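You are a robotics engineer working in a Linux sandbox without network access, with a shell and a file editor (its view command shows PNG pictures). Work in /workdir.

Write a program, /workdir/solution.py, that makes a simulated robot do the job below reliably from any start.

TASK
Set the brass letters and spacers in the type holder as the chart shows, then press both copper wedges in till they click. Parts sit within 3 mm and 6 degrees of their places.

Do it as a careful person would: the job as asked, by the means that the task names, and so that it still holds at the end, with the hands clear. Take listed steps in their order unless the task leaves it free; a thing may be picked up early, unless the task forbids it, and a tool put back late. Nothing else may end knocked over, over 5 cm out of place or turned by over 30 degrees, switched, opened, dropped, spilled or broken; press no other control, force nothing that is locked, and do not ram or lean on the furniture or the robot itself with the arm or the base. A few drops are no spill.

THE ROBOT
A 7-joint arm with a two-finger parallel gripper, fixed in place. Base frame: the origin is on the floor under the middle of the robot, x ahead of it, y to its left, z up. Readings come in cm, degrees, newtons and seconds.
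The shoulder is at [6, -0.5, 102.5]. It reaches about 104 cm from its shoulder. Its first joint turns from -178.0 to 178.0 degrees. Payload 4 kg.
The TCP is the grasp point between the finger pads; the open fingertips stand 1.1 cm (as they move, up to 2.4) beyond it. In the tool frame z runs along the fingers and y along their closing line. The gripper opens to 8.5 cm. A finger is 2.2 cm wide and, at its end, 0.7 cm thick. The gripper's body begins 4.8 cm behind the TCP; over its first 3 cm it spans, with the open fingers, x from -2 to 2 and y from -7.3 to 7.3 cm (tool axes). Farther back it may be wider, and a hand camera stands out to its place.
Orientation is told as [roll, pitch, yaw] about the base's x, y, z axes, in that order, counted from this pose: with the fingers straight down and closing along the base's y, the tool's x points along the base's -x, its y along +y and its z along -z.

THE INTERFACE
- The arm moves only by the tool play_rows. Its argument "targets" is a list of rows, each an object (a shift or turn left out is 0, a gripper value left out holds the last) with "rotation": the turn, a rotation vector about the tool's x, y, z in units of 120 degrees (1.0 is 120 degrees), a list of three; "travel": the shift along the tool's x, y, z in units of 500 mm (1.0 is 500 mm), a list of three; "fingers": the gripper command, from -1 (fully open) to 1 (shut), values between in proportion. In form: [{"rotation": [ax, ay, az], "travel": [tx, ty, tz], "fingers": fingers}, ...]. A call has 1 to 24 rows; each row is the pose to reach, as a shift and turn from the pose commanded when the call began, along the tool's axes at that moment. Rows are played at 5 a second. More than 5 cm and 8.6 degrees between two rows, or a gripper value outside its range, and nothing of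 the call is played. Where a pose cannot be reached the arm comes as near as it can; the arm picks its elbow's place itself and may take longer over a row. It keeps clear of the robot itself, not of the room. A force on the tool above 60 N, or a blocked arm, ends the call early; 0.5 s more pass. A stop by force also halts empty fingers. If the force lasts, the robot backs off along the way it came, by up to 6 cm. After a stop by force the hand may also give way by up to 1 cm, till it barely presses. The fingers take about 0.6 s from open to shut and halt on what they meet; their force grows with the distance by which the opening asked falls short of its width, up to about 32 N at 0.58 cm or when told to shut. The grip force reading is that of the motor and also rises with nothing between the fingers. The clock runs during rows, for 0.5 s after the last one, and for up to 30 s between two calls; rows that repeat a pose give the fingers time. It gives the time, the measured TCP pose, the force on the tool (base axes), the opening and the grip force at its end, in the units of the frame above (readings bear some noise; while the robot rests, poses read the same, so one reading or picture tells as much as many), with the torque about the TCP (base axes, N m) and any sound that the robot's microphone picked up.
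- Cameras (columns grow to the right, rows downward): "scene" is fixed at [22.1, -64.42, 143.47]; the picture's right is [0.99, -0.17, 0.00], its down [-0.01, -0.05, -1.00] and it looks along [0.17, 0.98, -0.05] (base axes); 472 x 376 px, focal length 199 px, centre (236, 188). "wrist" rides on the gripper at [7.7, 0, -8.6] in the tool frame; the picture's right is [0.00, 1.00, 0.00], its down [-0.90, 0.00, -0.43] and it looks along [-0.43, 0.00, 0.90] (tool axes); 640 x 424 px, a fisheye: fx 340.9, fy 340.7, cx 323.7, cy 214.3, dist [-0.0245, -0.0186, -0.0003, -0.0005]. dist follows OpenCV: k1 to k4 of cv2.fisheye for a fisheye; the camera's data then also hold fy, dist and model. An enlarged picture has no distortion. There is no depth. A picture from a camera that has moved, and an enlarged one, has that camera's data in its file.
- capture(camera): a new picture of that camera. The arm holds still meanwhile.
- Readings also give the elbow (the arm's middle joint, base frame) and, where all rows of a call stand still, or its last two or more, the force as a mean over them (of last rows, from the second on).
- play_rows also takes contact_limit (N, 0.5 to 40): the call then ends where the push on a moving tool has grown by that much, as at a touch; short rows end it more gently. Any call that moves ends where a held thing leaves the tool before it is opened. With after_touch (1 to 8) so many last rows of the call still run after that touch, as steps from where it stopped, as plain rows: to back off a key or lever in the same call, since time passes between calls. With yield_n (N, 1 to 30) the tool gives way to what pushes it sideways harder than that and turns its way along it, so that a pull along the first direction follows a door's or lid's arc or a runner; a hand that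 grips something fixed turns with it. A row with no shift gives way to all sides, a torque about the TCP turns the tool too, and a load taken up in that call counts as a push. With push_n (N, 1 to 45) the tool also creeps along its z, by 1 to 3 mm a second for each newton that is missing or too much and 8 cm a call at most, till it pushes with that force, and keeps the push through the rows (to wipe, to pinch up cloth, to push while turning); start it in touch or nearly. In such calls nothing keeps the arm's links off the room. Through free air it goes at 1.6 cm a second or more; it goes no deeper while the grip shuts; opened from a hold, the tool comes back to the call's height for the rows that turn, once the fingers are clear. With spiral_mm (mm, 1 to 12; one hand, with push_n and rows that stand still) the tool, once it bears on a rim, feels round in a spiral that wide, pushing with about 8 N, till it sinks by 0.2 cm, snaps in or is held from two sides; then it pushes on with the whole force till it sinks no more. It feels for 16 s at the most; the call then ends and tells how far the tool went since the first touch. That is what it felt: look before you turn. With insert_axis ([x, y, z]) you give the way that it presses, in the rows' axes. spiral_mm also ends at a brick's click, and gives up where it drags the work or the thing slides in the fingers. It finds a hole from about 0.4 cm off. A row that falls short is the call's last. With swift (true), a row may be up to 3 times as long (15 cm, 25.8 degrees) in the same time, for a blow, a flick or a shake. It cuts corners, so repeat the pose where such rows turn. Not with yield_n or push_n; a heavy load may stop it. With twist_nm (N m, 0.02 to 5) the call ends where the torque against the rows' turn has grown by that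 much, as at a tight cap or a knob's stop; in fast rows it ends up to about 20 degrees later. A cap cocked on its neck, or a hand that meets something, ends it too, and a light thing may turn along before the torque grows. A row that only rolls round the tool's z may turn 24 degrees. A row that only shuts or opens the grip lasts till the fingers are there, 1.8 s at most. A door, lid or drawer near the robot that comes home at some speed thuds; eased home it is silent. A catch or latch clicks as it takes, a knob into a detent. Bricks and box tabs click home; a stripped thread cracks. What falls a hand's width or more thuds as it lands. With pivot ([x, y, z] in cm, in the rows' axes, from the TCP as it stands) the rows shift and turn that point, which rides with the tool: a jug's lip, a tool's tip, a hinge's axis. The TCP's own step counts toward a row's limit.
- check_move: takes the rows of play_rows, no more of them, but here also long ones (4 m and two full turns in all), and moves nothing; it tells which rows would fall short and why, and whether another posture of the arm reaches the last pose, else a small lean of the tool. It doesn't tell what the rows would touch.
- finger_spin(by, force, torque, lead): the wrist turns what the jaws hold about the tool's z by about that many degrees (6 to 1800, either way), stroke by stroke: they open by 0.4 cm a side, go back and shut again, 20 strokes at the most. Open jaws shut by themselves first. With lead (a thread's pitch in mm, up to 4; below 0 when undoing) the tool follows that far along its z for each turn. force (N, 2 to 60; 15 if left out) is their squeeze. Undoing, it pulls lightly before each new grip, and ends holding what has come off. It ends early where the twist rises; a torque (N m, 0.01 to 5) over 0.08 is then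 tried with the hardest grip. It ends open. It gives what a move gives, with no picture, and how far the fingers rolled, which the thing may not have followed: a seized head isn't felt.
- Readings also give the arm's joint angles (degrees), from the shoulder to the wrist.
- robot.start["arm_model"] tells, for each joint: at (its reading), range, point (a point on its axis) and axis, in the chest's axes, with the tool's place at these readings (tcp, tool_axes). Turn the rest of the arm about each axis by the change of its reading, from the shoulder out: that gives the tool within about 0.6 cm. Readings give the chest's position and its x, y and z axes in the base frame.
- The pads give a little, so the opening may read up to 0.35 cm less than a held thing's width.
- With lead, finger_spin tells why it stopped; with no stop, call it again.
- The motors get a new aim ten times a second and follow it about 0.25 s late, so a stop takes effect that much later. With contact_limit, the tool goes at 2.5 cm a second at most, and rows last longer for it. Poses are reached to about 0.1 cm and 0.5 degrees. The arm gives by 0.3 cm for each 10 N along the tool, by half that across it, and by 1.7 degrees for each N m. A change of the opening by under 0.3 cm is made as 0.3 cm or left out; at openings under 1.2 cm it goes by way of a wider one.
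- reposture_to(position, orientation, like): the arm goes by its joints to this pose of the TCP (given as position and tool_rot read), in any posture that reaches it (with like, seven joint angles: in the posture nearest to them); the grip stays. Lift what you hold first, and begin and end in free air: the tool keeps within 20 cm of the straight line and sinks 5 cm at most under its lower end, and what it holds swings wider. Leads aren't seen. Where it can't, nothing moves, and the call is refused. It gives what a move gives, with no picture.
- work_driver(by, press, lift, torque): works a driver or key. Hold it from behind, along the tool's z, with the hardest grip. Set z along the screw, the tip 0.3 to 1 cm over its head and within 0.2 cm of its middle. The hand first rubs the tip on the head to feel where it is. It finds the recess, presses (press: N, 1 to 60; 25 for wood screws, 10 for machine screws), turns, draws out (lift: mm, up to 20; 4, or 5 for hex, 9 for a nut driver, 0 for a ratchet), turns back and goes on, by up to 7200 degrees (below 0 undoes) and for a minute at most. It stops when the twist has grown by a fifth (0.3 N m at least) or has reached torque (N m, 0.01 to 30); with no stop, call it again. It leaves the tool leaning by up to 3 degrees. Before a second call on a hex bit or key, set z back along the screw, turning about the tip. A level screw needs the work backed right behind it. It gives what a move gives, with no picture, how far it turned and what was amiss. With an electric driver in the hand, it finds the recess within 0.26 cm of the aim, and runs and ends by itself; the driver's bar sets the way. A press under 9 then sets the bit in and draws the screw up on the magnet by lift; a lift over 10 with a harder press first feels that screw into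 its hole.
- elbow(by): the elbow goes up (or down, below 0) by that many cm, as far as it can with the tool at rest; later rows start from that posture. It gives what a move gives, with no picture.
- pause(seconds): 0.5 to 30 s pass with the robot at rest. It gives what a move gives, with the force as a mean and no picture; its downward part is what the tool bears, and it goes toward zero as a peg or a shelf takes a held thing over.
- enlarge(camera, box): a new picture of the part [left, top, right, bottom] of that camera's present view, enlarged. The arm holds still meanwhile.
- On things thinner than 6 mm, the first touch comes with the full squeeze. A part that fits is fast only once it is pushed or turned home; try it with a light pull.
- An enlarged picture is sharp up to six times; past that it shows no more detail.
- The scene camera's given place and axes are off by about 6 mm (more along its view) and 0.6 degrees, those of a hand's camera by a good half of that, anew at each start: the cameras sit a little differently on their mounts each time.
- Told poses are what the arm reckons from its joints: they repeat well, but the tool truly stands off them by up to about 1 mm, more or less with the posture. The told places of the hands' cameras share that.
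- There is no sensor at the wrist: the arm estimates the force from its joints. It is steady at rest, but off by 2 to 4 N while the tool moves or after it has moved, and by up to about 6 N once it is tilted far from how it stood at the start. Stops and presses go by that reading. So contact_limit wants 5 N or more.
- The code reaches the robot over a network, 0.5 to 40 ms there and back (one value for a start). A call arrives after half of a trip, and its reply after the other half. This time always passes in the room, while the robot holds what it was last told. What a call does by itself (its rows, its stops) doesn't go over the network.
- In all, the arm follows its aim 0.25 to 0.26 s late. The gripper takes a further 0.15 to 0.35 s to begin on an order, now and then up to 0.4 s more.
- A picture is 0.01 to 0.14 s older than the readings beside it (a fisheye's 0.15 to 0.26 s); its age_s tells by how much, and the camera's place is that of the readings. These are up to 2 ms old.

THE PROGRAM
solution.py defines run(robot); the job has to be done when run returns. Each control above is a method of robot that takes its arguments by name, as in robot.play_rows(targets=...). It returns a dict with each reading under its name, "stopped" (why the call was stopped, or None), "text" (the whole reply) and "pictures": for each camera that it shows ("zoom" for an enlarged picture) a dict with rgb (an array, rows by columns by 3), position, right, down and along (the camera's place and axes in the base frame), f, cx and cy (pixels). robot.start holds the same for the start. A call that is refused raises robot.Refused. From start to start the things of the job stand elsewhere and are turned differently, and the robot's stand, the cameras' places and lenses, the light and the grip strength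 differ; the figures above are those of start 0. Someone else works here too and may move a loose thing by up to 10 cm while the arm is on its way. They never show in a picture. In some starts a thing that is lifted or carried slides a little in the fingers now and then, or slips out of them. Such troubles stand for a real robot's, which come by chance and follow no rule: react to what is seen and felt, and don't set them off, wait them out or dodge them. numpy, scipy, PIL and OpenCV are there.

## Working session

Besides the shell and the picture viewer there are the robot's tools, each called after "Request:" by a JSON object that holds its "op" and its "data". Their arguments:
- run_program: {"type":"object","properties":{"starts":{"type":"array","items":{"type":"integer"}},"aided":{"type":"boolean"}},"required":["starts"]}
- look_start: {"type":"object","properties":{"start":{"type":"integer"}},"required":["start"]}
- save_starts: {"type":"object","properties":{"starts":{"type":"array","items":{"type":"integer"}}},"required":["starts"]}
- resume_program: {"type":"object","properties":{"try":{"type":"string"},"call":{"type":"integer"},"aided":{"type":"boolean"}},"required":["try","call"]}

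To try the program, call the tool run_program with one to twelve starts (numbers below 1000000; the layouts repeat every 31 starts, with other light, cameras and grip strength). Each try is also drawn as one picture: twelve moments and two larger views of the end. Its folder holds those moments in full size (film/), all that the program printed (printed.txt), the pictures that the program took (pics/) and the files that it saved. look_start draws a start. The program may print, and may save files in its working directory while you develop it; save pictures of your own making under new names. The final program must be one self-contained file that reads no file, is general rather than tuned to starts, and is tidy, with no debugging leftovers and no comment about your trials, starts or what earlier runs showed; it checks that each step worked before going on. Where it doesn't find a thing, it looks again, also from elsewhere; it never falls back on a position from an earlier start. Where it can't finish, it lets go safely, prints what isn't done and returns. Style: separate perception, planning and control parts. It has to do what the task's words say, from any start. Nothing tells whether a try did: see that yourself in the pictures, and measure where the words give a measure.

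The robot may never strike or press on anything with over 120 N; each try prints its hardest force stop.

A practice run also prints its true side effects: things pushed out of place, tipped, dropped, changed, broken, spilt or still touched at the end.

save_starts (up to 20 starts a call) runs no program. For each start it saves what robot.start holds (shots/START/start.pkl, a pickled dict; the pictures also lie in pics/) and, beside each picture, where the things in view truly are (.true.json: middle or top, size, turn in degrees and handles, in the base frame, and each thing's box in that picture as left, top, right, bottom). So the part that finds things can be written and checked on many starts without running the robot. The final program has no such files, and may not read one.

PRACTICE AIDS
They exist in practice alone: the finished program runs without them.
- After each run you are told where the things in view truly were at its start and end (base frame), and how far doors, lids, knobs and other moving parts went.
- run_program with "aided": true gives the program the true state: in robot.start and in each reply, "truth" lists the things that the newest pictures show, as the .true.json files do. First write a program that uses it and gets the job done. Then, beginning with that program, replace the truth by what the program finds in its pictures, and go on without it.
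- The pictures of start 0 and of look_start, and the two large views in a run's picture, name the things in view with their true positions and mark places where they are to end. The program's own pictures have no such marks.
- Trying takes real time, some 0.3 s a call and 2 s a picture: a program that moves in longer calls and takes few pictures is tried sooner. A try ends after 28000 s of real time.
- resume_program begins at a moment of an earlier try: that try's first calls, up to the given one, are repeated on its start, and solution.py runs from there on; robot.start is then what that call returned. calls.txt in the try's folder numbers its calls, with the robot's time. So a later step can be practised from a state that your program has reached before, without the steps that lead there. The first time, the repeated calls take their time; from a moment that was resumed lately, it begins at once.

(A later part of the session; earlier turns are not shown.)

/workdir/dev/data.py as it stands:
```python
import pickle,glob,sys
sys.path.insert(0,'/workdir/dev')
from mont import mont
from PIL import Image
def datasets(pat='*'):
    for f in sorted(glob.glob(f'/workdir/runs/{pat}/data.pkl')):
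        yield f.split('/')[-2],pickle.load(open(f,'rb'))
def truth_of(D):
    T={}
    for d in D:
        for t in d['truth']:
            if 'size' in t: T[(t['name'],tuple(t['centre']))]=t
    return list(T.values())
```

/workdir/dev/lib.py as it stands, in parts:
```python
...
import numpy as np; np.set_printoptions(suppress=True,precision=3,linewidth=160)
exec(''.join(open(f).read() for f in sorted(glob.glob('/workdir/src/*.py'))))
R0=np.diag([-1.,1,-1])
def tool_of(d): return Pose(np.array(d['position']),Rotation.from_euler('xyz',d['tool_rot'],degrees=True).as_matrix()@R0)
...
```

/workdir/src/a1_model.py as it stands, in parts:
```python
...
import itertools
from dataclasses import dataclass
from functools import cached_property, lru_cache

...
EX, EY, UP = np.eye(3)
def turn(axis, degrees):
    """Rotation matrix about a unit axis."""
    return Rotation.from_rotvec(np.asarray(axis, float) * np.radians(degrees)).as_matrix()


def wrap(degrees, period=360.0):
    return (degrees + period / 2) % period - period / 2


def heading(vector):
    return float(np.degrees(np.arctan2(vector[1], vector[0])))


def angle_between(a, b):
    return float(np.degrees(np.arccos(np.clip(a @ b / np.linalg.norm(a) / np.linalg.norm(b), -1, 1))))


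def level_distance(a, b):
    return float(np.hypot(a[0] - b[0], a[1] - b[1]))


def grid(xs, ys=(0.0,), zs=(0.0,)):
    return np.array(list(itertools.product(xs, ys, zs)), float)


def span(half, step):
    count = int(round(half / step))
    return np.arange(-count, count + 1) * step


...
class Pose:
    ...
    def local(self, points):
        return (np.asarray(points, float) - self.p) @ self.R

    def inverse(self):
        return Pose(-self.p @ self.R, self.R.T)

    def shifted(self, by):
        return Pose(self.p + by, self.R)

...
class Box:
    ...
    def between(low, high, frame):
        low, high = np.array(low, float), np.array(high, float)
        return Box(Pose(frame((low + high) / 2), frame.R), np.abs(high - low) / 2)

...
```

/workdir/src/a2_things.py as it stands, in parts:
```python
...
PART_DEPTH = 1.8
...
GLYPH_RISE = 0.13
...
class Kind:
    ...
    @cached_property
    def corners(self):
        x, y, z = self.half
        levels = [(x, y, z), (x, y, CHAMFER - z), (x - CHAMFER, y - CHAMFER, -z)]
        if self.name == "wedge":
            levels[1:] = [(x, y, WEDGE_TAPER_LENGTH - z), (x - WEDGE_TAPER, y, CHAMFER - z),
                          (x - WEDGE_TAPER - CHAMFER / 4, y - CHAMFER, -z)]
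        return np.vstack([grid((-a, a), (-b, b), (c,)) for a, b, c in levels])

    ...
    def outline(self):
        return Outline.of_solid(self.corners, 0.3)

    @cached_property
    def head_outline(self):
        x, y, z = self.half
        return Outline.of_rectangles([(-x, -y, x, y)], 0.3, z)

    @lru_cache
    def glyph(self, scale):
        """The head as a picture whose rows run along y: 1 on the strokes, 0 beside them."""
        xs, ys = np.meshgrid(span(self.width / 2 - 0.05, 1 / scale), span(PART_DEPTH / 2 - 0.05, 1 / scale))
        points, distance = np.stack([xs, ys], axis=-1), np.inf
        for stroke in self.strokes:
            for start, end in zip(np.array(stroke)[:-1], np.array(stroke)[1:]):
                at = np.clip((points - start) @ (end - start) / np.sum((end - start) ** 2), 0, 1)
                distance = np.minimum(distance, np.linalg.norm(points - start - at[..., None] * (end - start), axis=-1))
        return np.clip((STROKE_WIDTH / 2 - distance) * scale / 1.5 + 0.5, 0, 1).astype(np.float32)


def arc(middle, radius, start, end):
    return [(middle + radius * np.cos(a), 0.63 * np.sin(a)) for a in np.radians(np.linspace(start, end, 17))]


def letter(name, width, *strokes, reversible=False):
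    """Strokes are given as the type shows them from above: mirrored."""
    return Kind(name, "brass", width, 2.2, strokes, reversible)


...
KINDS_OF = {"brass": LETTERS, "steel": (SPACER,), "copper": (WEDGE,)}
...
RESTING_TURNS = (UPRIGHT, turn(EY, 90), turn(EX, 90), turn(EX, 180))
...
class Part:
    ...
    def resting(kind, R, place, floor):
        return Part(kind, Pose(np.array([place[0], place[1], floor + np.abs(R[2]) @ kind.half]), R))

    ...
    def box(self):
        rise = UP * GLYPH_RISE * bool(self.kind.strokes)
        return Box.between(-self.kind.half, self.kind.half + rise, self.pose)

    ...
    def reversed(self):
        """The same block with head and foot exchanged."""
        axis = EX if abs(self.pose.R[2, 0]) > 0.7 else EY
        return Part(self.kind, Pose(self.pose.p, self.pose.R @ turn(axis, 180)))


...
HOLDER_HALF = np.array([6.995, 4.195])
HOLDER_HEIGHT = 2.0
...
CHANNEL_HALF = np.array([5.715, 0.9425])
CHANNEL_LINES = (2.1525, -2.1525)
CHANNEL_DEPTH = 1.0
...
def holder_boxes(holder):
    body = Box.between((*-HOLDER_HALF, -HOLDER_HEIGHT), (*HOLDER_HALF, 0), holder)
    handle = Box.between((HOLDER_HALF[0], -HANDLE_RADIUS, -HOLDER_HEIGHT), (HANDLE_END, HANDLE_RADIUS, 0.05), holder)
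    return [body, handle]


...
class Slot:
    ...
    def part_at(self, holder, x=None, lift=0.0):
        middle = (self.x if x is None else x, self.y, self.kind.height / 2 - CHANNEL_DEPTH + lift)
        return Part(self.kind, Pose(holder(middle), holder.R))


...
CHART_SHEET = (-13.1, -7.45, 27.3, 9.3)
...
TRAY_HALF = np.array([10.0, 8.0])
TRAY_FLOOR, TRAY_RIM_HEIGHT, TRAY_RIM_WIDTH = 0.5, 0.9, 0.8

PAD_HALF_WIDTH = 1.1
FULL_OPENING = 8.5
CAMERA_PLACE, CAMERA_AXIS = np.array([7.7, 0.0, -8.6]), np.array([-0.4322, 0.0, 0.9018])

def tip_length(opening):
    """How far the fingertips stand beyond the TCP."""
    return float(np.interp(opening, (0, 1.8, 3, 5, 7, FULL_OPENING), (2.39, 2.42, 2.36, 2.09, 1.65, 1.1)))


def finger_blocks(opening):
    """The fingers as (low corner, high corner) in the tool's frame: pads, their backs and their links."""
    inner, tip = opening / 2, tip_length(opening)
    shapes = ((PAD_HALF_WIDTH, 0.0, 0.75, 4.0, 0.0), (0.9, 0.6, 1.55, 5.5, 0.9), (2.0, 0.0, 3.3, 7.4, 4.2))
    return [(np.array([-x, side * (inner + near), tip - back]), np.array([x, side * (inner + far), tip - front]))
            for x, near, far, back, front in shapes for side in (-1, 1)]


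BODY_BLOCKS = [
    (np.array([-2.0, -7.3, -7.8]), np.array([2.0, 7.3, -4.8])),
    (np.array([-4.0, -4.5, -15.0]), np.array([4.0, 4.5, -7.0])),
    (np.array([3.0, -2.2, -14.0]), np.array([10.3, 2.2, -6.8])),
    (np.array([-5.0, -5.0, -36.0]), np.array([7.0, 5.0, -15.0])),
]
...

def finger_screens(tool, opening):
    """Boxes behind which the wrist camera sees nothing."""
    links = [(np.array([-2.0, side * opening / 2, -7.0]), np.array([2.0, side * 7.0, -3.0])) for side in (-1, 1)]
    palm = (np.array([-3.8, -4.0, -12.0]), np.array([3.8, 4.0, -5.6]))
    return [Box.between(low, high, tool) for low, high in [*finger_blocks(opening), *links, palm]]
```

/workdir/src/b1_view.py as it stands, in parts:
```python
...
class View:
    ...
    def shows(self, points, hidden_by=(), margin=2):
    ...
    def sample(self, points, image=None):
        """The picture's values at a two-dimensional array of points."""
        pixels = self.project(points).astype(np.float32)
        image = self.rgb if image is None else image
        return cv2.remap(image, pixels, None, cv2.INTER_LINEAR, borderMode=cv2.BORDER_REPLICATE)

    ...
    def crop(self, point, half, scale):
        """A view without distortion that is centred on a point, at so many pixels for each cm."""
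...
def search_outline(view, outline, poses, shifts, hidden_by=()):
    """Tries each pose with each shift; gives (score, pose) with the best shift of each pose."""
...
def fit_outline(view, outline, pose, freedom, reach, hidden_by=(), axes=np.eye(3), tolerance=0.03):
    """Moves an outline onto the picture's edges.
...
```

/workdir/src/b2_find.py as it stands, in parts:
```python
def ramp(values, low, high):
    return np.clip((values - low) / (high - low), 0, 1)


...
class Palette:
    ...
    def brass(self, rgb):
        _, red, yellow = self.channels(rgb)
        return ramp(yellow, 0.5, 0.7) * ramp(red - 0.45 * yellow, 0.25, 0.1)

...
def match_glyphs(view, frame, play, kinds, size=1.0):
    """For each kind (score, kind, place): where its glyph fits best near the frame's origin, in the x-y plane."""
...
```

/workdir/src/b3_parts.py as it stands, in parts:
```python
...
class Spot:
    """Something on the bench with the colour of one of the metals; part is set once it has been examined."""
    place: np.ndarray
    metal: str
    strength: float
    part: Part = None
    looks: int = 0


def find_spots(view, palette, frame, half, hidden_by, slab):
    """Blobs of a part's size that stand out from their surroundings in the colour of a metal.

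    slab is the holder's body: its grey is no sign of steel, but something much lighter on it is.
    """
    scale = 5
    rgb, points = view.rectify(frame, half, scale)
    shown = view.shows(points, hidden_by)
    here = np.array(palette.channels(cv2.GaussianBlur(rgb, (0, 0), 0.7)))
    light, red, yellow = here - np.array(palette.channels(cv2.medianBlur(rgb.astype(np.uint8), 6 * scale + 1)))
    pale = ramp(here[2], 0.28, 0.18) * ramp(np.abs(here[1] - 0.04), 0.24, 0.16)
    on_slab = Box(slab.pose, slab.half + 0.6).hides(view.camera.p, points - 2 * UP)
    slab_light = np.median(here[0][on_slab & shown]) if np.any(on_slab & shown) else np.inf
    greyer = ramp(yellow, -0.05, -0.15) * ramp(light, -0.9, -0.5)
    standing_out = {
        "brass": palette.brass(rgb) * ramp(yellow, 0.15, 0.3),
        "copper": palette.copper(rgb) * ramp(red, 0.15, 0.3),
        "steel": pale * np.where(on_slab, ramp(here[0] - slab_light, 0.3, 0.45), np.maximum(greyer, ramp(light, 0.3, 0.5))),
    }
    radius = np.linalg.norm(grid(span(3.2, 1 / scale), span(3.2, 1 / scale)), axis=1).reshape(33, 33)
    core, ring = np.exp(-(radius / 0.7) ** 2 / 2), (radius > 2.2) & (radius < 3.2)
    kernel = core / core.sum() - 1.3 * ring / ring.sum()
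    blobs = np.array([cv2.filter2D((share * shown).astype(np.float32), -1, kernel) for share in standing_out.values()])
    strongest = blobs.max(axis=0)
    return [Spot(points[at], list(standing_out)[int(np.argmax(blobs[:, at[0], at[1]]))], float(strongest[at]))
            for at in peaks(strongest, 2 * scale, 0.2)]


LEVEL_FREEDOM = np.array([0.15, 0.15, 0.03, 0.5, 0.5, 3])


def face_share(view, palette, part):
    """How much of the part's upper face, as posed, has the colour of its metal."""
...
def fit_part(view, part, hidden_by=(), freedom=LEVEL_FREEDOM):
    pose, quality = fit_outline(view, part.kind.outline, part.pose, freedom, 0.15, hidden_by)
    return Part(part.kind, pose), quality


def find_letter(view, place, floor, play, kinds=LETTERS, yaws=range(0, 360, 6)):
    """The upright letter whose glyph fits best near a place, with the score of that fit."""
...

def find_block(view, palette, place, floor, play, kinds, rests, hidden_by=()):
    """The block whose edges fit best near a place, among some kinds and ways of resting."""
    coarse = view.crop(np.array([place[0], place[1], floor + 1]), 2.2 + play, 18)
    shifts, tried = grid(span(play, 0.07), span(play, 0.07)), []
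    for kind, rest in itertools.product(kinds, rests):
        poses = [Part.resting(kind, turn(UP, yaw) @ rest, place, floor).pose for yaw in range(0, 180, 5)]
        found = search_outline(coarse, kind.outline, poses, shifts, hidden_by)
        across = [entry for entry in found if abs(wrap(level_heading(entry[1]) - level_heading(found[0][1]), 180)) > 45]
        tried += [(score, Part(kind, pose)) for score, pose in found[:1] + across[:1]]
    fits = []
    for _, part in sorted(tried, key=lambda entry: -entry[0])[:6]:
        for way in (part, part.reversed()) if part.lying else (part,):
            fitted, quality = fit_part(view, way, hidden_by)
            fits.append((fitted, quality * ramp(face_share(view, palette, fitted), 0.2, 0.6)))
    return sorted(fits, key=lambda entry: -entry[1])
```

```bash
cd /workdir && cat > src/b4_check.py <<'E'


def head_frame(part):
    return Pose(part.pose(UP * (part.kind.height / 2 + GLYPH_RISE)), part.pose.R)


def glyph_score(view, part, play=0.15):
    """How well the part's head, as posed, shows its glyph."""
    return match_glyphs(view, head_frame(part), np.full(2, play), [part.kind])[0][0]


def identify_part(view, palette, place, metal, floor, hidden_by):
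    """The part of that metal which rests on the floor near a place, with a quality between 0 and 1."""
    rests = RESTING_TURNS
    if metal == "brass":
        part, quality = fit_part(view, find_letter(view, place, floor, 1.0)[0], hidden_by)
        score = glyph_score(view, part)
        if score > 0.72 and quality > 0.55:
            return part, (score + quality) / 2
        rests = RESTING_TURNS[1:]
    fits = find_block(view, palette, place, floor, 1.0, KINDS_OF[metal], rests, hidden_by)
    return fits[0] if fits else (None, 0.0)


def identify_leaning_part(view, palette, place, metal, floor, hidden_by):
    """The same for a part that rests on an edge and leans on something."""
    leans = [turn(axis, angle) for axis in (EX, EY) for angle in (-35, -20, 20, 35)]
    rests = [lean @ rest for lean in leans for rest in RESTING_TURNS[:3]]
    fits = find_block(view, palette, place, floor, 1.0, KINDS_OF[metal][-1:], rests, hidden_by, LEANING_FREEDOM)
    return fits[0] if fits else (None, 0.0)


def head_evidence(view, palette, part, hidden_by):
    """Above zero where the picture agrees with which end is the part's head, below zero where it is the other end."""
    evidence = 0.0
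    for sign, way in ((1, part), (-1, part.reversed())):
        way, quality = fit_part(view, way, hidden_by)
        evidence += sign * quality
        if part.kind.strokes and angle_between(way.pose.R[:, 2], view.camera.p - way.pose.p) < 70:
            face = way.pose(grid(span(0.5, 0.05), span(0.7, 0.05), (way.kind.height / 2,)))[None]
            shown = view.shows(face, hidden_by)
            if shown.mean() > 0.4:
                evidence += sign * np.clip(2 * (0.85 - palette.brass(view.sample(face))[shown].mean()), -0.3, 0.3)
    return float(evidence)


def track_part(view, palette, part, hidden_by):
    """The part again, if it rests within some millimetres and degrees of where it was."""
    guesses = [Pose(part.pose.p, turn(UP, angle) @ part.pose.R) for angle in span(12, 3)]
    found = search_outline(view.crop(part.pose.p, 3, 22), part.kind.outline, guesses,
                           grid(span(0.6, 0.05), span(0.6, 0.05)), hidden_by)
    fits = [fit_part(view, Part(part.kind, pose), hidden_by, np.array([0.15, 0.15, 0, 0, 0, 3]))
            for pose in [part.pose] + [pose for _, pose in found[:1]]]
    part, quality = max(fits, key=lambda entry: entry[1])
    looks_right = glyph_score(view, part) if part.upright and part.kind.strokes else face_share(view, palette, part)
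    TRACE("track", part.kind.name, round(quality, 2), round(looks_right, 2))
    return part if quality > 0.55 and looks_right > 0.5 else None


def fit_held(view, tool, part):
    """The part between the pads, where it can shift and turn only in their plane; None if it isn't made out."""
    def fitted(pose, freedom):
        pose, quality = fit_outline(view, part.kind.outline, pose, np.array(freedom), 0.2, axes=tool.R, tolerance=0.025)
        found = Part(part.kind, pose)
        return found, (quality + glyph_score(view, found, 0.06)) / 2 if part.kind.strokes else quality

    guesses = [Pose(part.pose.p, turn(tool.R[:, 1], angle) @ part.pose.R) for angle in span(32, 4)]
    shifts = grid(span(0.9, 0.04), (0.0,), span(0.9, 0.1)) @ tool.R.T
    starts = search_outline(view.crop(part.pose.p, 3, 30), part.kind.outline, guesses, shifts)[:4]
    slid = [fitted(pose, [0.2, 0, 0.15, 0, 3, 0]) for pose in [part.pose] + [pose for _, pose in starts]]
    steady, quality = fitted(part.pose, [0.2, 0, 0.01, 0, 0.3, 0])
    found, best = max([(steady, quality + 0.1), *slid], key=lambda entry: entry[1])
    TRACE("held", part.kind.name, "steady %.2f" % quality, "slid %.2f" % max(q for _, q in slid),
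          tool.R.T @ (found.pose.p - part.pose.p), round(angle_between(found.pose.R[:, 2], part.pose.R[:, 2]), 1))
    return found if best > 0.6 else None


def find_seated(view, palette, holder, slot, near, play, hidden_by):
    """Where along its channel the slot's part sits, or None if none sits there straight and all the way down.

    The view has to look across the channel: a part that stands too high then seems to stand beside it.
    """
    part = slot.part_at(holder, near)
    if slot.kind.strokes:
        head = head_frame(part)
        frames = [Pose(head.p, turn(UP, angle) @ head.R) for angle in span(3, 1.5)]
        score, _, place = max((match_glyphs(view, frame, np.array([play, 0.5]), [slot.kind])[0] for frame in frames),
                              key=lambda entry: entry[0])
        seen = score > 0.65
    else:
        shifts = grid(span(play, 0.04), span(0.5, 0.04)) @ holder.R.T
        found = search_outline(view.crop(part.pose.p, 2 + play, 25), slot.kind.head_outline, [part.pose], shifts, hidden_by)
        if not found:
            return None
        pose, score = fit_outline(view, slot.kind.head_outline, found[0][1], np.array([0.1, 0.1, 0, 0, 0, 1]), 0.1, hidden_by)
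        place, seen = pose.p, score > 0.5 and face_share(view, palette, Part(slot.kind, pose)) > 0.6
    x, y, _ = holder.local(place)
    SEAT.append("%s %.2f %+.2f %+.2f" % (slot.kind.name[:2], score, x - slot.x, y - slot.y))
    return float(x) if seen and abs(y - slot.y) < 0.2 else None
E
python3 - <<'E'
import re
p='/workdir/src/b3_parts.py'; s=open(p).read()
s=s.replace('''LEVEL_FREEDOM = np.array([0.15, 0.15, 0.03, 0.5, 0.5, 3])
''','''LEVEL_FREEDOM = np.array([0.15, 0.15, 0.03, 0.5, 0.5, 3])
LEANING_FREEDOM = np.array([0.15, 0.15, 0.05, 6, 6, 4])
''')
s=s.replace('''def find_block(view, palette, place, floor, play, kinds, rests, hidden_by=()):
    """The block whose edges fit best near a place, among some kinds and ways of resting."""''','''def find_block(view, palette, place, floor, play, kinds, rests, hidden_by, freedom=LEVEL_FREEDOM):
    """Blocks whose edges fit near a place, among some kinds and ways of resting: (part, quality), the best first."""''')
s=s.replace('''        for way in (part, part.reversed()) if part.lying else (part,):
            fitted, quality = fit_part(view, way, hidden_by)''','''        for way in (part, part.reversed()) if part.lying else (part,):
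            fitted, quality = fit_part(view, way, hidden_by, freedom)''')
open(p,'w').write(s)
p='/workdir/src/a1_model.py'; s=open(p).read()
s=s.replace('from dataclasses import dataclass\n','from dataclasses import dataclass, field\n')
s=s.replace('''    def corners(self):
        return self.pose(''','''    def grown(self, by):
        return Box(self.pose, self.half + by)

    def corners(self):
        return self.pose(''')
open(p,'w').write(s)
E
cat > src/c_plan.py <<'E'


# ======================================================================================
# Planning
# ======================================================================================

CRUISE = 4.5
WORK_AREA = np.array([(-62.0, -32.0), (44.0, 4.0)])
CLUTTER_LINE, CLUTTER_HEIGHT = 7.0, 20.0


@dataclass
class Bench:
    """What is known of the workplace. seated maps each filled slot to where its part sits along the channel."""
    holder: Pose
    chart: Pose
    trays: list = field(default_factory=list)
    spots: list = field(default_factory=list)
    seated: dict = field(default_factory=dict)

    @property
    def floor(self):
        return self.holder.p[2] - HOLDER_HEIGHT

    @property
    def frame(self):
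        """On the bench under the chart, with x along the chart and y toward the clutter behind it."""
        return Pose.level((*self.chart.p[:2], self.floor), self.chart.yaw)

    def covers(self, place):
        at = self.frame.local(place)[:2]
        return bool(np.all((at > WORK_AREA[0]) & (at < WORK_AREA[1])))

    def floors(self, place, doubt):
        """The heights on which a part may rest if its middle lies within some doubt of a place."""
        at = np.abs(self.holder.local(place)[:2])
        beside_holder = (at - HOLDER_HALF).max()
        beside_channel = (np.abs(at - (0, CHANNEL_LINES[0])) - CHANNEL_HALF + 0.6).max()
        beside_felt = min([(np.abs(tray.local(place)[:2]) - TRAY_HALF + TRAY_RIM_WIDTH / 2).max() for tray in self.trays],
                          default=np.inf)
        levels = ((0.0, min(beside_holder, beside_felt) > -doubt), (TRAY_FLOOR, beside_felt < doubt),
                  (HOLDER_HEIGHT, beside_holder < doubt), (HOLDER_HEIGHT - CHANNEL_DEPTH, beside_channel < doubt))
        return [self.floor + height for height, possible in levels if possible]

    def chart_box(self):
        left, bottom, right, top = CHART_SHEET
        return Box.between((left - 0.3, bottom, -8), (right + 0.3, top + 0.3, 0.3), self.chart)

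    def fixtures(self):
        rims = []
        for tray, side in itertools.product(self.trays, (-1, 1)):
            x, y = TRAY_HALF * side
            rims += [Box.between((x, y, 0), (-x, y - side * TRAY_RIM_WIDTH, TRAY_RIM_HEIGHT), tray),
                     Box.between((x, y, 0), (x - side * TRAY_RIM_WIDTH, -y, TRAY_RIM_HEIGHT), tray)]
        clutter = Box.between((-90, CLUTTER_LINE, 0), (60, 60, CLUTTER_HEIGHT), self.frame)
        return [*holder_boxes(self.holder), self.chart_box(), clutter, *rims]

    def seated_boxes(self, but=None):
        return [slot.part_at(self.holder, x).box for slot, x in self.seated.items() if slot is not but]

    def known_boxes(self, but=None):
        return self.seated_boxes() + [spot.part.box for spot in self.spots if spot.part and spot is not but]

    def loose_boxes(self, but=None):
        """All that stands about: the known parts, and a guess for each spot that is likely to be one."""
        guessed = [spot for spot in self.spots if spot is not but and not spot.part and (spot.metal != "steel" or not spot.looks)]
        return self.known_boxes(but) + [Box(Pose.level(spot.place, 0), np.array([1.3, 1.3, 1.4])) for spot in guessed]

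    def obstacles(self, but=None):
        felts = [Box.between((*-TRAY_HALF, -1), (*TRAY_HALF, TRAY_FLOOR), tray) for tray in self.trays]
        return Obstacles(self.fixtures() + felts + self.loose_boxes(but), self.floor)

    def room(self, places, but=None):
        """For places on the bench: how far each lies within the outermost things, and how far from the nearest part."""
        ring = grid((-1, 1), (-1, 1))
        things = [box.corners() for box in holder_boxes(self.holder)] + [tray(ring * (*TRAY_HALF, 0)) for tray in self.trays]
        things += [self.chart(grid(CHART_SHEET[::2], CHART_SHEET[1:2]))] + [[spot.place] for spot in self.spots if spot.part]
        sides = ConvexHull(np.vstack(things)[:, :2]).equations
        inside = -(places[..., :2] @ sides[:, :2].T + sides[:, 2]).max(axis=-1)
        parts = np.array([box.pose.p[:2] for box in self.loose_boxes(but)] + [(np.inf, np.inf)])
        return inside, np.linalg.norm(places[..., None, :2] - parts, axis=-1).min(axis=-1)

    def row_end(self, y):
        return max([x + slot.kind.width / 2 for slot, x in self.seated.items() if slot.y == y], default=-CHANNEL_HALF[0])

    def add_spots(self, found):
        """Takes in the spots that are new, and sharper sightings of those that are not examined yet."""
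        for spot in (spot for spot in found if self.covers(spot.place)):
            same = min(self.spots, key=lambda other: level_distance(other.place, spot.place), default=None)
            if same is None or level_distance(same.place, spot.place) > (1.6 if same.part else 2.6):
                self.spots.append(spot)
            elif not same.part and not same.looks and spot.strength > same.strength:
                same.place, same.metal, same.strength = spot.place, spot.metal, spot.strength


class Obstacles:
    def __init__(self, boxes, floor):
        self.boxes, self.floor = boxes, floor
        self.corners = np.array([box.corners() for box in boxes])
        self.low, self.high = self.corners.min(axis=1), self.corners.max(axis=1)

    def clearance(self, tool, opening, load=None, enough=1.5):
        """The least distance of the hand and its load from anything, but no more than what is enough."""
        points = tool(hand_points(opening, load))
        least = min(enough, points[:, 2].min() - self.floor)
        points = points[points[:, 2] < self.high[:, 2].max() + enough]
        near = np.all((points > self.low[:, None] - enough) & (points < self.high[:, None] + enough), axis=-1)
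        for index in np.flatnonzero(near.any(axis=1)):
            least = min(least, self.boxes[index].distance(points[near[index]]).min())
        corners = tool.local(self.corners.reshape(-1, 3))
        return min(least, *(block.distance(corners).min() for block in hand_blocks(opening)))


class Reach:
    """Which tool poses the arm takes with its elbow up and its wrist bent down, away from limits and singular postures."""
    UPPER_ARM, FOREARM, HAND = 42.07, 31.43, 30.95

    def __init__(self, start):
        base, shoulder = start["arm_model"]["point"][:2]
        self.shoulder = Pose(np.array(start["chest position"]), np.array(start["chest axes"]).T)((*base[:2], shoulder[2]))

    def facing(self, place):
        """The tool's yaw at which the camera points away from the robot and the last joint is in its middle."""
        return heading(place - self.shoulder) - 180

    def distance(self, place):
        return level_distance(place, self.shoulder)

    def joints(self, tool):
        """The seven joint angles of such a posture, and the wrist's place from the shoulder."""
        wrist = tool.p - self.HAND * tool.R[:, 2] - self.shoulder
        length = min(np.linalg.norm(wrist), self.UPPER_ARM + self.FOREARM - 0.01)
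        outward = wrist / np.linalg.norm(wrist)
        side = np.cross(UP, outward) / np.hypot(*outward[:2])
        along = (self.UPPER_ARM ** 2 - self.FOREARM ** 2 + length ** 2) / (2 * length)
        elbow = outward * along + np.cross(outward, side) * np.sqrt(max(self.UPPER_ARM ** 2 - along ** 2, 0))
        forearm = (outward * length - elbow) / self.FOREARM
        swing = heading((tool.R[:, 2] @ np.cross(side, forearm), tool.R[:, 2] @ side))
        angles = (heading(wrist), heading((elbow[2], elbow @ np.cross(side, UP))), 0.0, angle_between(elbow, forearm),
                  swing, angle_between(forearm, tool.R[:, 2]), heading(forearm @ tool.R))
        return np.array(angles), wrist

    def allows(self, tool, slack=0.0):
        angles, wrist = self.joints(tool)
        swing, bend, roll = np.abs(angles[4:])
        return bool(np.linalg.norm(wrist) < 71.5 + slack and np.hypot(*wrist[:2]) > 22 - 3 * slack and angles[3] < 135 + 5 * slack
                    and swing < 115 + 15 * slack and 24 - 8 * slack < bend < 110 + 4 * slack and roll < 150 + 12 * slack)


@dataclass(frozen=True, eq=False)
class Move:
    """A way to take a part: load is the part in the tool's frame, goal where to put it unless it goes into the holder."""
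    load: Part
    opening: float
    tool: Pose
    goal: Part = None

    def tool_for(self, part):
        return part.pose @ self.load.pose.inverse()


def pad_cover(load, opening):
    """The area in which a pad bears on the held part."""
    across = int(np.argmax(np.abs(load.pose.R[1])))
    half = load.kind.half * (np.arange(3) != across)
    face = load.pose(grid(*[np.linspace(-0.9, 0.9, 9) if size else (0.0,) for size in half]) * half)
    covered = (np.abs(face[:, 0]) < PAD_HALF_WIDTH) & (face[:, 2] < tip_length(opening))
    return covered.mean() * 4 * np.prod(half[half > 0])


def grip_width(load):
    return float(2 * np.abs(load.pose.R[1]) @ load.kind.half)


class Planner:
    TILTS = (0, 15, 25, 33, 41, 49, 57, 63, -15, -27, -33, -39)
    TIP_OVER_FOOT = CHANNEL_DEPTH + 0.2
    ENTRY_GAP = 0.6
    ENTRY_LIFT = CRUISE - HOLDER_HEIGHT + CHANNEL_DEPTH

    def __init__(self, reach, bench):
        self.reach, self.bench = reach, bench

    def hover(self, tool, opening, load=None, level=CRUISE):
        """The tool, raised till it passes over all that stands on the bench."""
        lowest = (hand_points(opening, load) @ tool.R[2]).min() + tool.p[2]
        return tool.shifted(UP * max(0.0, self.bench.floor + level - lowest))

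    def viewpoints(self, target, distance, yaws, tilts, opening=FULL_OPENING, load=None):
        """Tool poses from which the camera has a point in the middle of its picture."""
        obstacles = self.bench.obstacles()
        for tilt, yaw in itertools.product(tilts, yaws):
            R = tool_pose(target, yaw, tilt).R
            tool = Pose(target - R @ (CAMERA_PLACE + CAMERA_AXIS * distance), R)
            if self.reach.allows(tool) and obstacles.clearance(tool, opening, load) > 1.2:
                yield tool

    def path(self, start, roll, goal, opening, load):
        """Poses that lead from start to goal over everything, or None. roll is the last joint's angle at the start."""
        obstacles = self.bench.obstacles()
        first, last = (np.array([*tool.p, *tool_angles(tool)]) for tool in (start, goal))
        turned = self.reach.joints(goal)[0][6] - roll + wrap(self.reach.facing(goal.p) - self.reach.facing(start.p))
        last[3] = first[3] + turned + wrap(last[3] - first[3] - turned)
        steps = (2.5, 6.0) if load else (3.8, 7.0)
        needed = min(1.0, *(obstacles.clearance(self.hover(tool, opening, load), opening, load) - 0.1 for tool in (start, goal)))
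        for level, via in self.detours(start.p, goal.p, bool(load)):
            for keys in self.key_poses(first, via, last):
                sweep = [tool_pose(key[:3], *key[3:]) for key in interpolate(keys, *steps)]
                sweep = [self.hover(tool, opening, load, level) for tool in sweep]
                if (all(self.reach.allows(tool, 1.0) for tool in sweep[1:])
                        and np.all(np.abs(np.diff([self.reach.joints(tool)[0][4:] for tool in sweep], axis=0)) < 45)
                        and all(obstacles.clearance(tool, opening, load) >= needed for tool in sweep)):
                    return [*[sweep[0]] * 2 * bool(sweep[0].p[2] > start.p[2] + 0.3), *sweep[1:], goal]
        return None

    def detours(self, start, goal, loaded):
        """Heights and points to pass, the best first. A load is kept away from the bench's edges and from other parts."""
        frame = self.bench.frame
        ends = frame.local([start, goal])[:, 0]
        vias = np.vstack([(start + goal) / 2, frame(grid(np.arange(ends.min() - 6, ends.max() + 9, 6), (-7, -12, -17, -22, -27)))])
        shares = np.linspace(0, 1, 12)[:, None, None]
        costs = 0.0
        for end in (start, goal):
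            inside, free = self.bench.room(end + (vias - end) * shares)
            risk = loaded * (2 * ramp(inside, 4, 0) + 3 * ramp(free, 3.5, 1.5))
            costs = costs + np.linalg.norm((vias - end)[:, :2], axis=1) * (1 + risk.mean(axis=0))
        costs[0] -= 2
        choices = [(cost + 4 * extra, CRUISE + extra, via) for cost, via in zip(costs, vias) for extra in (0, 4, 9)]
        return [choice[1:] for choice in sorted(choices, key=lambda choice: choice[0])]

    def key_poses(self, first, via, last):
        """Two ways through a point: turning all along, or turning there with the fingers straight down."""
        before, after = level_distance(first, via), level_distance(via, last)
        middle = first + (last - first) * (before + 1) / (before + after + 2)
        middle[:2] = via[:2]
        yield [first, middle, last]
        yaws = [end[3] + wrap(self.reach.facing(via) - self.reach.facing(end[:3])) for end in (first, last)]
        yield [first, *(np.array([*middle[:3], yaw, 0.0]) for yaw in yaws), last]

    def workable(self, tool, width, obstacles, load=None):
        """The widest of some openings with which the hand can come down to a pose, or None."""
        if self.reach.allows(tool) and self.reach.allows(self.hover(tool, width, load)):
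            for extra in (1.6, 1.1, 0.7):
                if obstacles.clearance(tool, round(width + extra, 1)) > 0.2:
                    return round(width + extra, 1)
        return None

    def entry(self, slot):
        """Where along its channel a part is let down: a little clear of the row, or in the middle of the last gap."""
        end = self.bench.row_end(slot.y)
        return end + slot.kind.width / 2 + min(self.ENTRY_GAP, (CHANNEL_HALF[0] - end - slot.kind.width) / 2)

    def insertion(self, part, slot, obstacles):
        """A grasp from above that can set an upright part in its slot. The pads keep clear of the part before it."""
        if not part.upright or part.kind is not slot.kind:
            return None
        moves = []
        grip = np.array([PAD_HALF_WIDTH + 0.1 - part.kind.width / 2, 0,
                         self.TIP_OVER_FOOT + tip_length(PART_DEPTH) - part.kind.height / 2])
        for spin, side in itertools.product((0, 180) if part.kind.reversible else (0,), (0, 180)):
            pose = Pose.level(part.pose.p, part.pose.yaw + spin)
            tool = tool_pose(pose(grip), pose.yaw + side)
            move = Move(Part(part.kind, tool.inverse() @ pose), self.workable(tool, PART_DEPTH, obstacles), tool)
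            over_slot = move.tool_for(slot.part_at(self.bench.holder, self.entry(slot), self.ENTRY_LIFT))
            if move.opening and self.reach.allows(over_slot) and obstacles.clearance(over_slot, 3.0) > 1:
                rolls = [self.reach.joints(pose)[0][6] for pose in (tool, over_slot)]
                moves.append((abs(rolls[0] - rolls[1]) + abs(rolls[0]) - 200 * move.opening - 100 * (side == 180), move))
        return min(moves, key=lambda entry: entry[0])[1] if moves else None

    def grasps(self, part, obstacles, tilts):
        """Grasps on two upright faces of a part, the soundest first."""
        floor, options = part.pose.p[2] - part.half_height, []
        for axis, side in itertools.product(np.flatnonzero(np.abs(part.pose.R[2]) < 0.3), (-90, 90)):
            closing = part.pose.R[:, axis]
            pose = Pose(part.pose.p, Rotation.align_vectors([closing * (1, 1, 0)], [closing])[0].as_matrix() @ part.pose.R)
            yaw, width = heading(closing) + side, 2 * part.kind.half[axis]
            for tilt, ahead, height in itertools.product(tilts, (0, -0.35, 0.35, -0.8, 0.8), (0.4, 0.8, 1.25)):
                tip = part.pose.p + turn(UP, yaw)[:, 0] * ahead
                tip[2] = floor + height + PAD_HALF_WIDTH * abs(np.sin(np.radians(tilt)))
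                R = tool_pose(tip, yaw, tilt).R
                tool = Pose(tip - R[:, 2] * tip_length(width), R)
                load = Part(part.kind, tool.inverse() @ pose)
                cover = pad_cover(load, width)
                if cover > 0.7:
                    options.append((min(cover, 2.0) - abs(tilt) / 100 - abs(ahead) / 5, tool, load, width))
        for _, tool, load, width in sorted(options, key=lambda entry: -entry[0]):
            if opening := self.workable(tool, width, obstacles, load):
                yield Move(load, opening, tool)

    @staticmethod
    def resting_tilts(load):
        """The tool's tilts at which its load would rest flat, each with how upright it then is, from -1 to 1."""
        axis = load.pose.R[:, int(np.argmin(np.abs(load.pose.R[1])))]
        tilts = wrap(-heading((axis[2], axis[0])), 90) + np.array([-90, 0, 90])
        return [(tilt, round((tool_pose(UP, 0, tilt).R @ load.pose.R)[2, 2])) for tilt in tilts if -42 < tilt < 66]

    def free_places(self, near, but=None):
        """Places to put a part down, with their floors' heights: roomy, well on the bench and in easy reach."""
        places = self.bench.frame(grid(*(np.arange(low, high, 1.5) for low, high in WORK_AREA.T)))
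        inside, free = self.bench.room(places, but)
        free = np.min([free - 1, *(box.distance(places + UP * 0.7) for box in self.bench.fixtures())], axis=0)
        radius = np.linalg.norm((places - self.reach.shoulder)[:, :2], axis=1)
        costs = (0.15 * np.linalg.norm((places - near)[:, :2], axis=1) + 0.05 * np.linalg.norm(places - self.bench.holder.p, axis=1)
                 - np.minimum(free, 5) - np.minimum(inside, 5) + 0.5 * np.maximum(np.abs(radius - 52) - 7, 0))
        chosen = []
        for index in np.argsort(costs):
            place = places[index]
            if free[index] > 2.2 and inside[index] > 2 and all(level_distance(place, other) > 4 for other, _ in chosen):
                chosen.append((place, self.bench.floors(place, 1e-6)[0]))
                if len(chosen) == 8:
                    break
        return chosen

    def placements(self, load, tilt, places, obstacles):
        """Ways to leave the load at one of some places."""
        for (place, floor), angle in itertools.product(places, (90, -90, 60, -60, 120, -120, 30, -30, 0)):
            R = tool_pose(place, self.reach.facing(place) + angle, tilt).R
            goal = Part.resting(load.kind, R @ load.pose.R, place, floor)
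            if (self.workable(goal.pose @ load.pose.inverse(), grip_width(load), obstacles, load) or 0) > grip_width(load) + 1:
                yield goal

    def turnings(self, part, obstacles):
        """Grasps with which a part can be put down more upright than it is, each with the tool's tilt for that."""
        before = round(part.pose.R[2, 2])
        for move in self.grasps(part, obstacles, [tilt for tilt in self.TILTS if not -20 < tilt < 45]):
            yield from ((move, tilt) for tilt, upright in self.resting_tilts(move.load) if upright > before)

    def shifts(self, part, obstacles):
        """Grasps with which a part can be put down elsewhere, no less upright than it is."""
        before = round(part.pose.R[2, 2])
        for move in self.grasps(part, obstacles, self.TILTS):
            yield from ((move, tilt) for tilt, upright in self.resting_tilts(move.load) if upright >= before)

    def next_move(self, spot, slot):
        """What brings a part nearer to its slot: setting it, else turning it up, else putting it where that can be done.

        With no slot, the part is only put out of the way.
        """
        part, obstacles = spot.part, self.bench.obstacles(spot)
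        if slot and not spot.leaning and (move := self.insertion(part, slot, obstacles)):
            return move

        def leads_on(goal):
            if not slot:
                return True
            if goal.upright:
                return self.insertion(Part(slot.kind, goal.pose), slot, obstacles)
            return next(self.turnings(goal, obstacles), None)

        places = self.free_places(part.pose.p, spot)
        ways = [self.shifts(part, obstacles)]
        if slot and not part.upright:
            ways.insert(0, self.turnings(part, obstacles))
        for options in ways:
            for move, tilt in itertools.islice(options, 24):
                goals = itertools.islice(self.placements(move.load, tilt, places, obstacles), 18)
                if goal := next(filter(leads_on, goals), None):
                    return Move(move.load, move.opening, move.tool, goal)
        return None


def interpolate(keys, step, angle_step):
    """Rows of x, y, z, yaw and tilt that lead through some such keys in steps no longer than those given."""
    rows = [keys[0]]
    for start, end in zip(keys, keys[1:]):
        count = np.ceil(max(np.linalg.norm((end - start)[:3]) / step, np.linalg.norm((end - start)[3:]) / angle_step, 1))
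        rows += list(np.linspace(start, end, int(count) + 1)[1:])
    return rows
E
python3 - <<'E'
p='/workdir/src/a2_things.py'; s=open(p).read()
old=s[s.index('@lru_cache\ndef hand_points'):s.index('def finger_screens')]
new='''@lru_cache
def hand_blocks(opening):
    return [Box.between(low, high, Pose(np.zeros(3), np.eye(3))) for low, high in finger_blocks(opening) + BODY_BLOCKS]


@lru_cache
def hand_points(opening, load=None):
    """Points on the surface of the hand and its load, in the tool's frame; they lie closest on the fingers."""
    if load:
        return np.vstack([hand_points(opening), load.box.corners()])
    points = []
    for low, high in finger_blocks(opening) + BODY_BLOCKS:
        step = 0.55 if max(low[2], high[2]) > 0 else 1.6 if max(low[2], high[2]) > -10 else 3.0
        counts = np.ceil(np.abs(high - low) / step).astype(int)
        cells = grid(*(range(count + 1) for count in counts))
        points.append((low + cells / counts * (high - low))[np.any((cells == 0) | (cells == counts), axis=1)])
    return np.vstack(points)


'''
s=s.replace(old,new)
s=s.replace('''def tip_length(opening):''','''def tool_pose(p, yaw, tilt=0.0):
    """The tool with its closing line level. A tilt above zero raises the camera and points the fingers to its side."""
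    return Pose(np.array(p, float), turn(UP, yaw) @ FINGERS_DOWN @ turn(EY, tilt))


def tool_angles(tool):
    yaw = heading(tool.R[:, 1]) - 90
    along = turn(UP, -yaw) @ tool.R[:, 2]
    return yaw, heading((-along[2], -along[0]))


def tip_length(opening):''')
s=s.replace('''PAD_HALF_WIDTH = 1.1
''','''FINGERS_DOWN = np.diag([-1.0, 1.0, -1.0])
PAD_HALF_WIDTH = 1.1
''')
open(p,'w').write(s)
p='/workdir/src/b3_parts.py'; s=open(p).read()
s=s.replace('''    part: Part = None
    looks: int = 0
''','''    part: Part = None
    leaning: bool = False
    looks: int = 0
''')
s=s.replace('Box(slab.pose, slab.half + 0.6).hides','slab.grown(0.6).hides')
open(p,'w').write(s)
E
cat > src/a0_dev.py <<'E'
E
rm src/a0_dev.py
cat > dev/trace.py <<'E'


SEAT = []
np.set_printoptions(suppress=True, precision=2, linewidth=170)
LOG = []
def TRACE(*a):
    LOG.append(' '.join(str(x) for x in a))
E
sed -i "s#^exec(''.join(open(f).read() for f in sorted(glob.glob('/workdir/src/\*.py'))))#exec(''.join(open(f).read() for f in sorted(glob.glob('/workdir/src/*.py'))+['/workdir/dev/trace.py']))#" dev/lib.py; head -5 dev/lib.py
cat > tmp/t.py <<'E'
exec(open('/workdir/dev/lib.py').read())
import time
st=pickle.load(open('shots/0/start.pkl','rb')); reach=Reach(st); print(reach.shoulder)
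for s in (1,4,6,7,11):
    st=pickle.load(open(f'shots/{s}/start.pkl','rb')); print(st['joint angles'],reach.joints(tool_of(st))[0].round())
import re
t=open('runs/015_start37/printed.txt').read(); print(t[:2500])
for az,r_,rel,tilt in [(50,48,-90,57),(50,48,-90,-33),(50,48,180,0),(50,48,90,57),(50,48,90,-33),(100,76,180,35),(50,48,90,35),(5,70,150,35),(50,48,-90,35)]:
    tool=tool_pose([6+r_*np.cos(np.radians(az)),r_*np.sin(np.radians(az)),104],az+rel,tilt); print((az,r_,rel,tilt),reach.joints(tool)[0].round(),reach.allows(tool),np.round(tool_angles(tool)))
E
python3 tmp/t.py
```

```text
import sys,glob,pickle; sys.path.insert(0,'/workdir/dev')
from data import *
import numpy as np; np.set_printoptions(suppress=True,precision=3,linewidth=160)
exec(''.join(open(f).read() for f in sorted(glob.glob('/workdir/src/*.py'))+['/workdir/dev/trace.py']))
R0=np.diag([-1.,1,-1])
[  5.99   0.   102.46]
[18.2, 14.4, -21.1, 80.2, 5.1, 86.4, 140.9] [ 34.  13.   0.  81.   0.  86. 146.]
[64.3, 4.6, -0.1, 91.0, 0.0, 84.4, 115.7] [ 65.   5.   0.  91.   0.  84. 115.]
[44.7, 14.6, -0.8, 65.2, 0.3, 100.2, 134.7] [ 45.  15.   0.  65.  -0. 100. 135.]
[45.9, 11.7, -2.5, 82.4, 0.5, 85.9, 131.7] [ 48.  12.   0.  82.   0.  86. 132.]
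[100.4, 9.2, 3.1, 74.5, -0.5, 96.4, 82.5] [98.  9.  0. 74.  0. 96. 82.]
[48.4, -15.0, -1.0, 114.5, -0.8, 35.5, 0.8]
  ! ["stopped in row 11: the force on the tool changed by as much as was asked; the commanded pose now lies on the row's line, as far along as the tool got"]
  ! ["stopped in row 7: the force on the tool changed by as much as was asked; the commanded pose now lies on the row's line, as far along as the tool got"]
  ! ["stopped in row 7: the force on the tool changed by as much as was asked; the commanded pose now lies on the row's line, as far along as the tool got"]
  ! ["stopped in row 9: the force on the tool changed by as much as was asked; the commanded pose now lies on the row's line, as far along as the tool got"]
[(0.0, 2.65), (1.8, 2.69), (2.99, 2.62), (4.99, 2.34)]
(50, 48, -90, 57) [2.2, 44.9, -36.6, 77.1, -29.3, 84.4, 113.8] [ 58.  96. 128.]
(50, 48, -90, -33) [60.1, 31.0, -15.2, 77.1, 37.6, 89.1, 59.5] [58. 86. 65.]
(50, 48, 180, 0) [46.8, 24.6, -4.7, 76.8, 1.9, 78.9, -1.2] [58. 79. -0.]
(50, 48, 90, 57) [93.5, 41.0, 27.5, 78.9, 35.3, 86.9, -118.3] [  58.   96. -128.]
(50, 48, 90, -33) [35.4, 30.0, 8.3, 77.4, -34.5, 87.8, -61.7] [ 58.  86. -65.]
(50, 48, 180, 0) [47.9, 24.4, -3.2, 77.2, 1.4, 78.5, -0.9] [58. 79. -0.]
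(100, 76, 180, 35) [92.9, 41.7, -15.3, 58.7, 15.2, 46.3, -8.6] [64. 45. -0.]
(50, 48, 90, 35) [87.6, 32.1, 29.9, 78.1, 19.0, 81.0, -104.7] [  58.   87. -116.]
(50, 48, 180, 0) [52.1, 24.1, 3.6, 77.4, -1.7, 78.6, 1.7] [58. 79.  0.]
(5, 70, 150, 35) [29.7, 38.1, 30.3, 67.8, 1.5, 48.4, -35.4] [ 62.  52. -52.]
(50, 48, -90, 35) [12.7, 33.8, -29.8, 76.6, -18.2, 81.0, 105.3] [ 58.  87. 116.]
(50, 48, 180, 0) [48.0, 24.4, -2.9, 77.1, 1.2, 78.8, -0.8] [58. 79. -0.]
time: 83.1
position: [36.89, 36.81, 103.68]
tool_rot: [0.0, -0.2, -129.9]
force: [-1.5, -2.0, 1.3]
ft_torque: [0.22, -0.27, 0.17]
width: 2.99
finger_force: 0.2
joint angles: [48.0, 24.4, -2.9, 77.0, 1.2, 78.8, -0.7]
elbow: [18.01, 12.5, 140.8]
out of reach, approached as far as the arm can: row 1
chest position: [-0.0, 0.0, 102.49]
chest axes: [[1.0, 0.0, 0.0], [0.0, 1.0, 0.0], [0.0, 0.0, 1.0]]
{'stopped': None, 'text': "would fall short: row 2 (row 2: the arm would meet the robot's body; short by 32.5 cm and 0.0 degrees; another posture of the arm reaches the last pose)", 'would fall short': "row 2 (row 2: the arm would meet the robot's body; short by 32.5 cm and 0.0 degrees; another posture of the arm reaches the last pose)", 'truth': [{'name': 'type holder', 'centre': [37.3, 34.1, 89.5], 'size': [22.6, 8.4, 2.0], 'yaw': -45.0, 'til
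(50, 48, -90, 57) [ 22.  39.   0.  78.  48.  96. 128.] True [-40.  57.]
(50, 48, -90, -33) [ 69.  30.   0.  77. -31.  86.  65.] True [-40. -33.]
(50, 48, 180, 0) [50. 24.  0. 77.  0. 79.  0.] True [-130.   -0.]
(50, 48, 90, 57) [  78.   39.    0.   78.  -48.   96. -128.] True [-220.   57.]
(50, 48, 90, -33) [ 31.  30.   0.  77.  31.  86. -65.] True [-220.  -33.]
(100, 76, 180, 35) [100.  40.   0.  59.   0.  46.   0.] True [-80.  35.]
(50, 48, 90, 35) [  70.   30.    0.   77.  -33.   87. -116.] True [-220.   35.]
(5, 70, 150, 35) [ 14.  36.   0.  67. -27.  52. -52.] True [-205.   35.]
(50, 48, -90, 35) [ 30.  30.   0.  77.  33.  87. 116.] True [-40.  35.]
```

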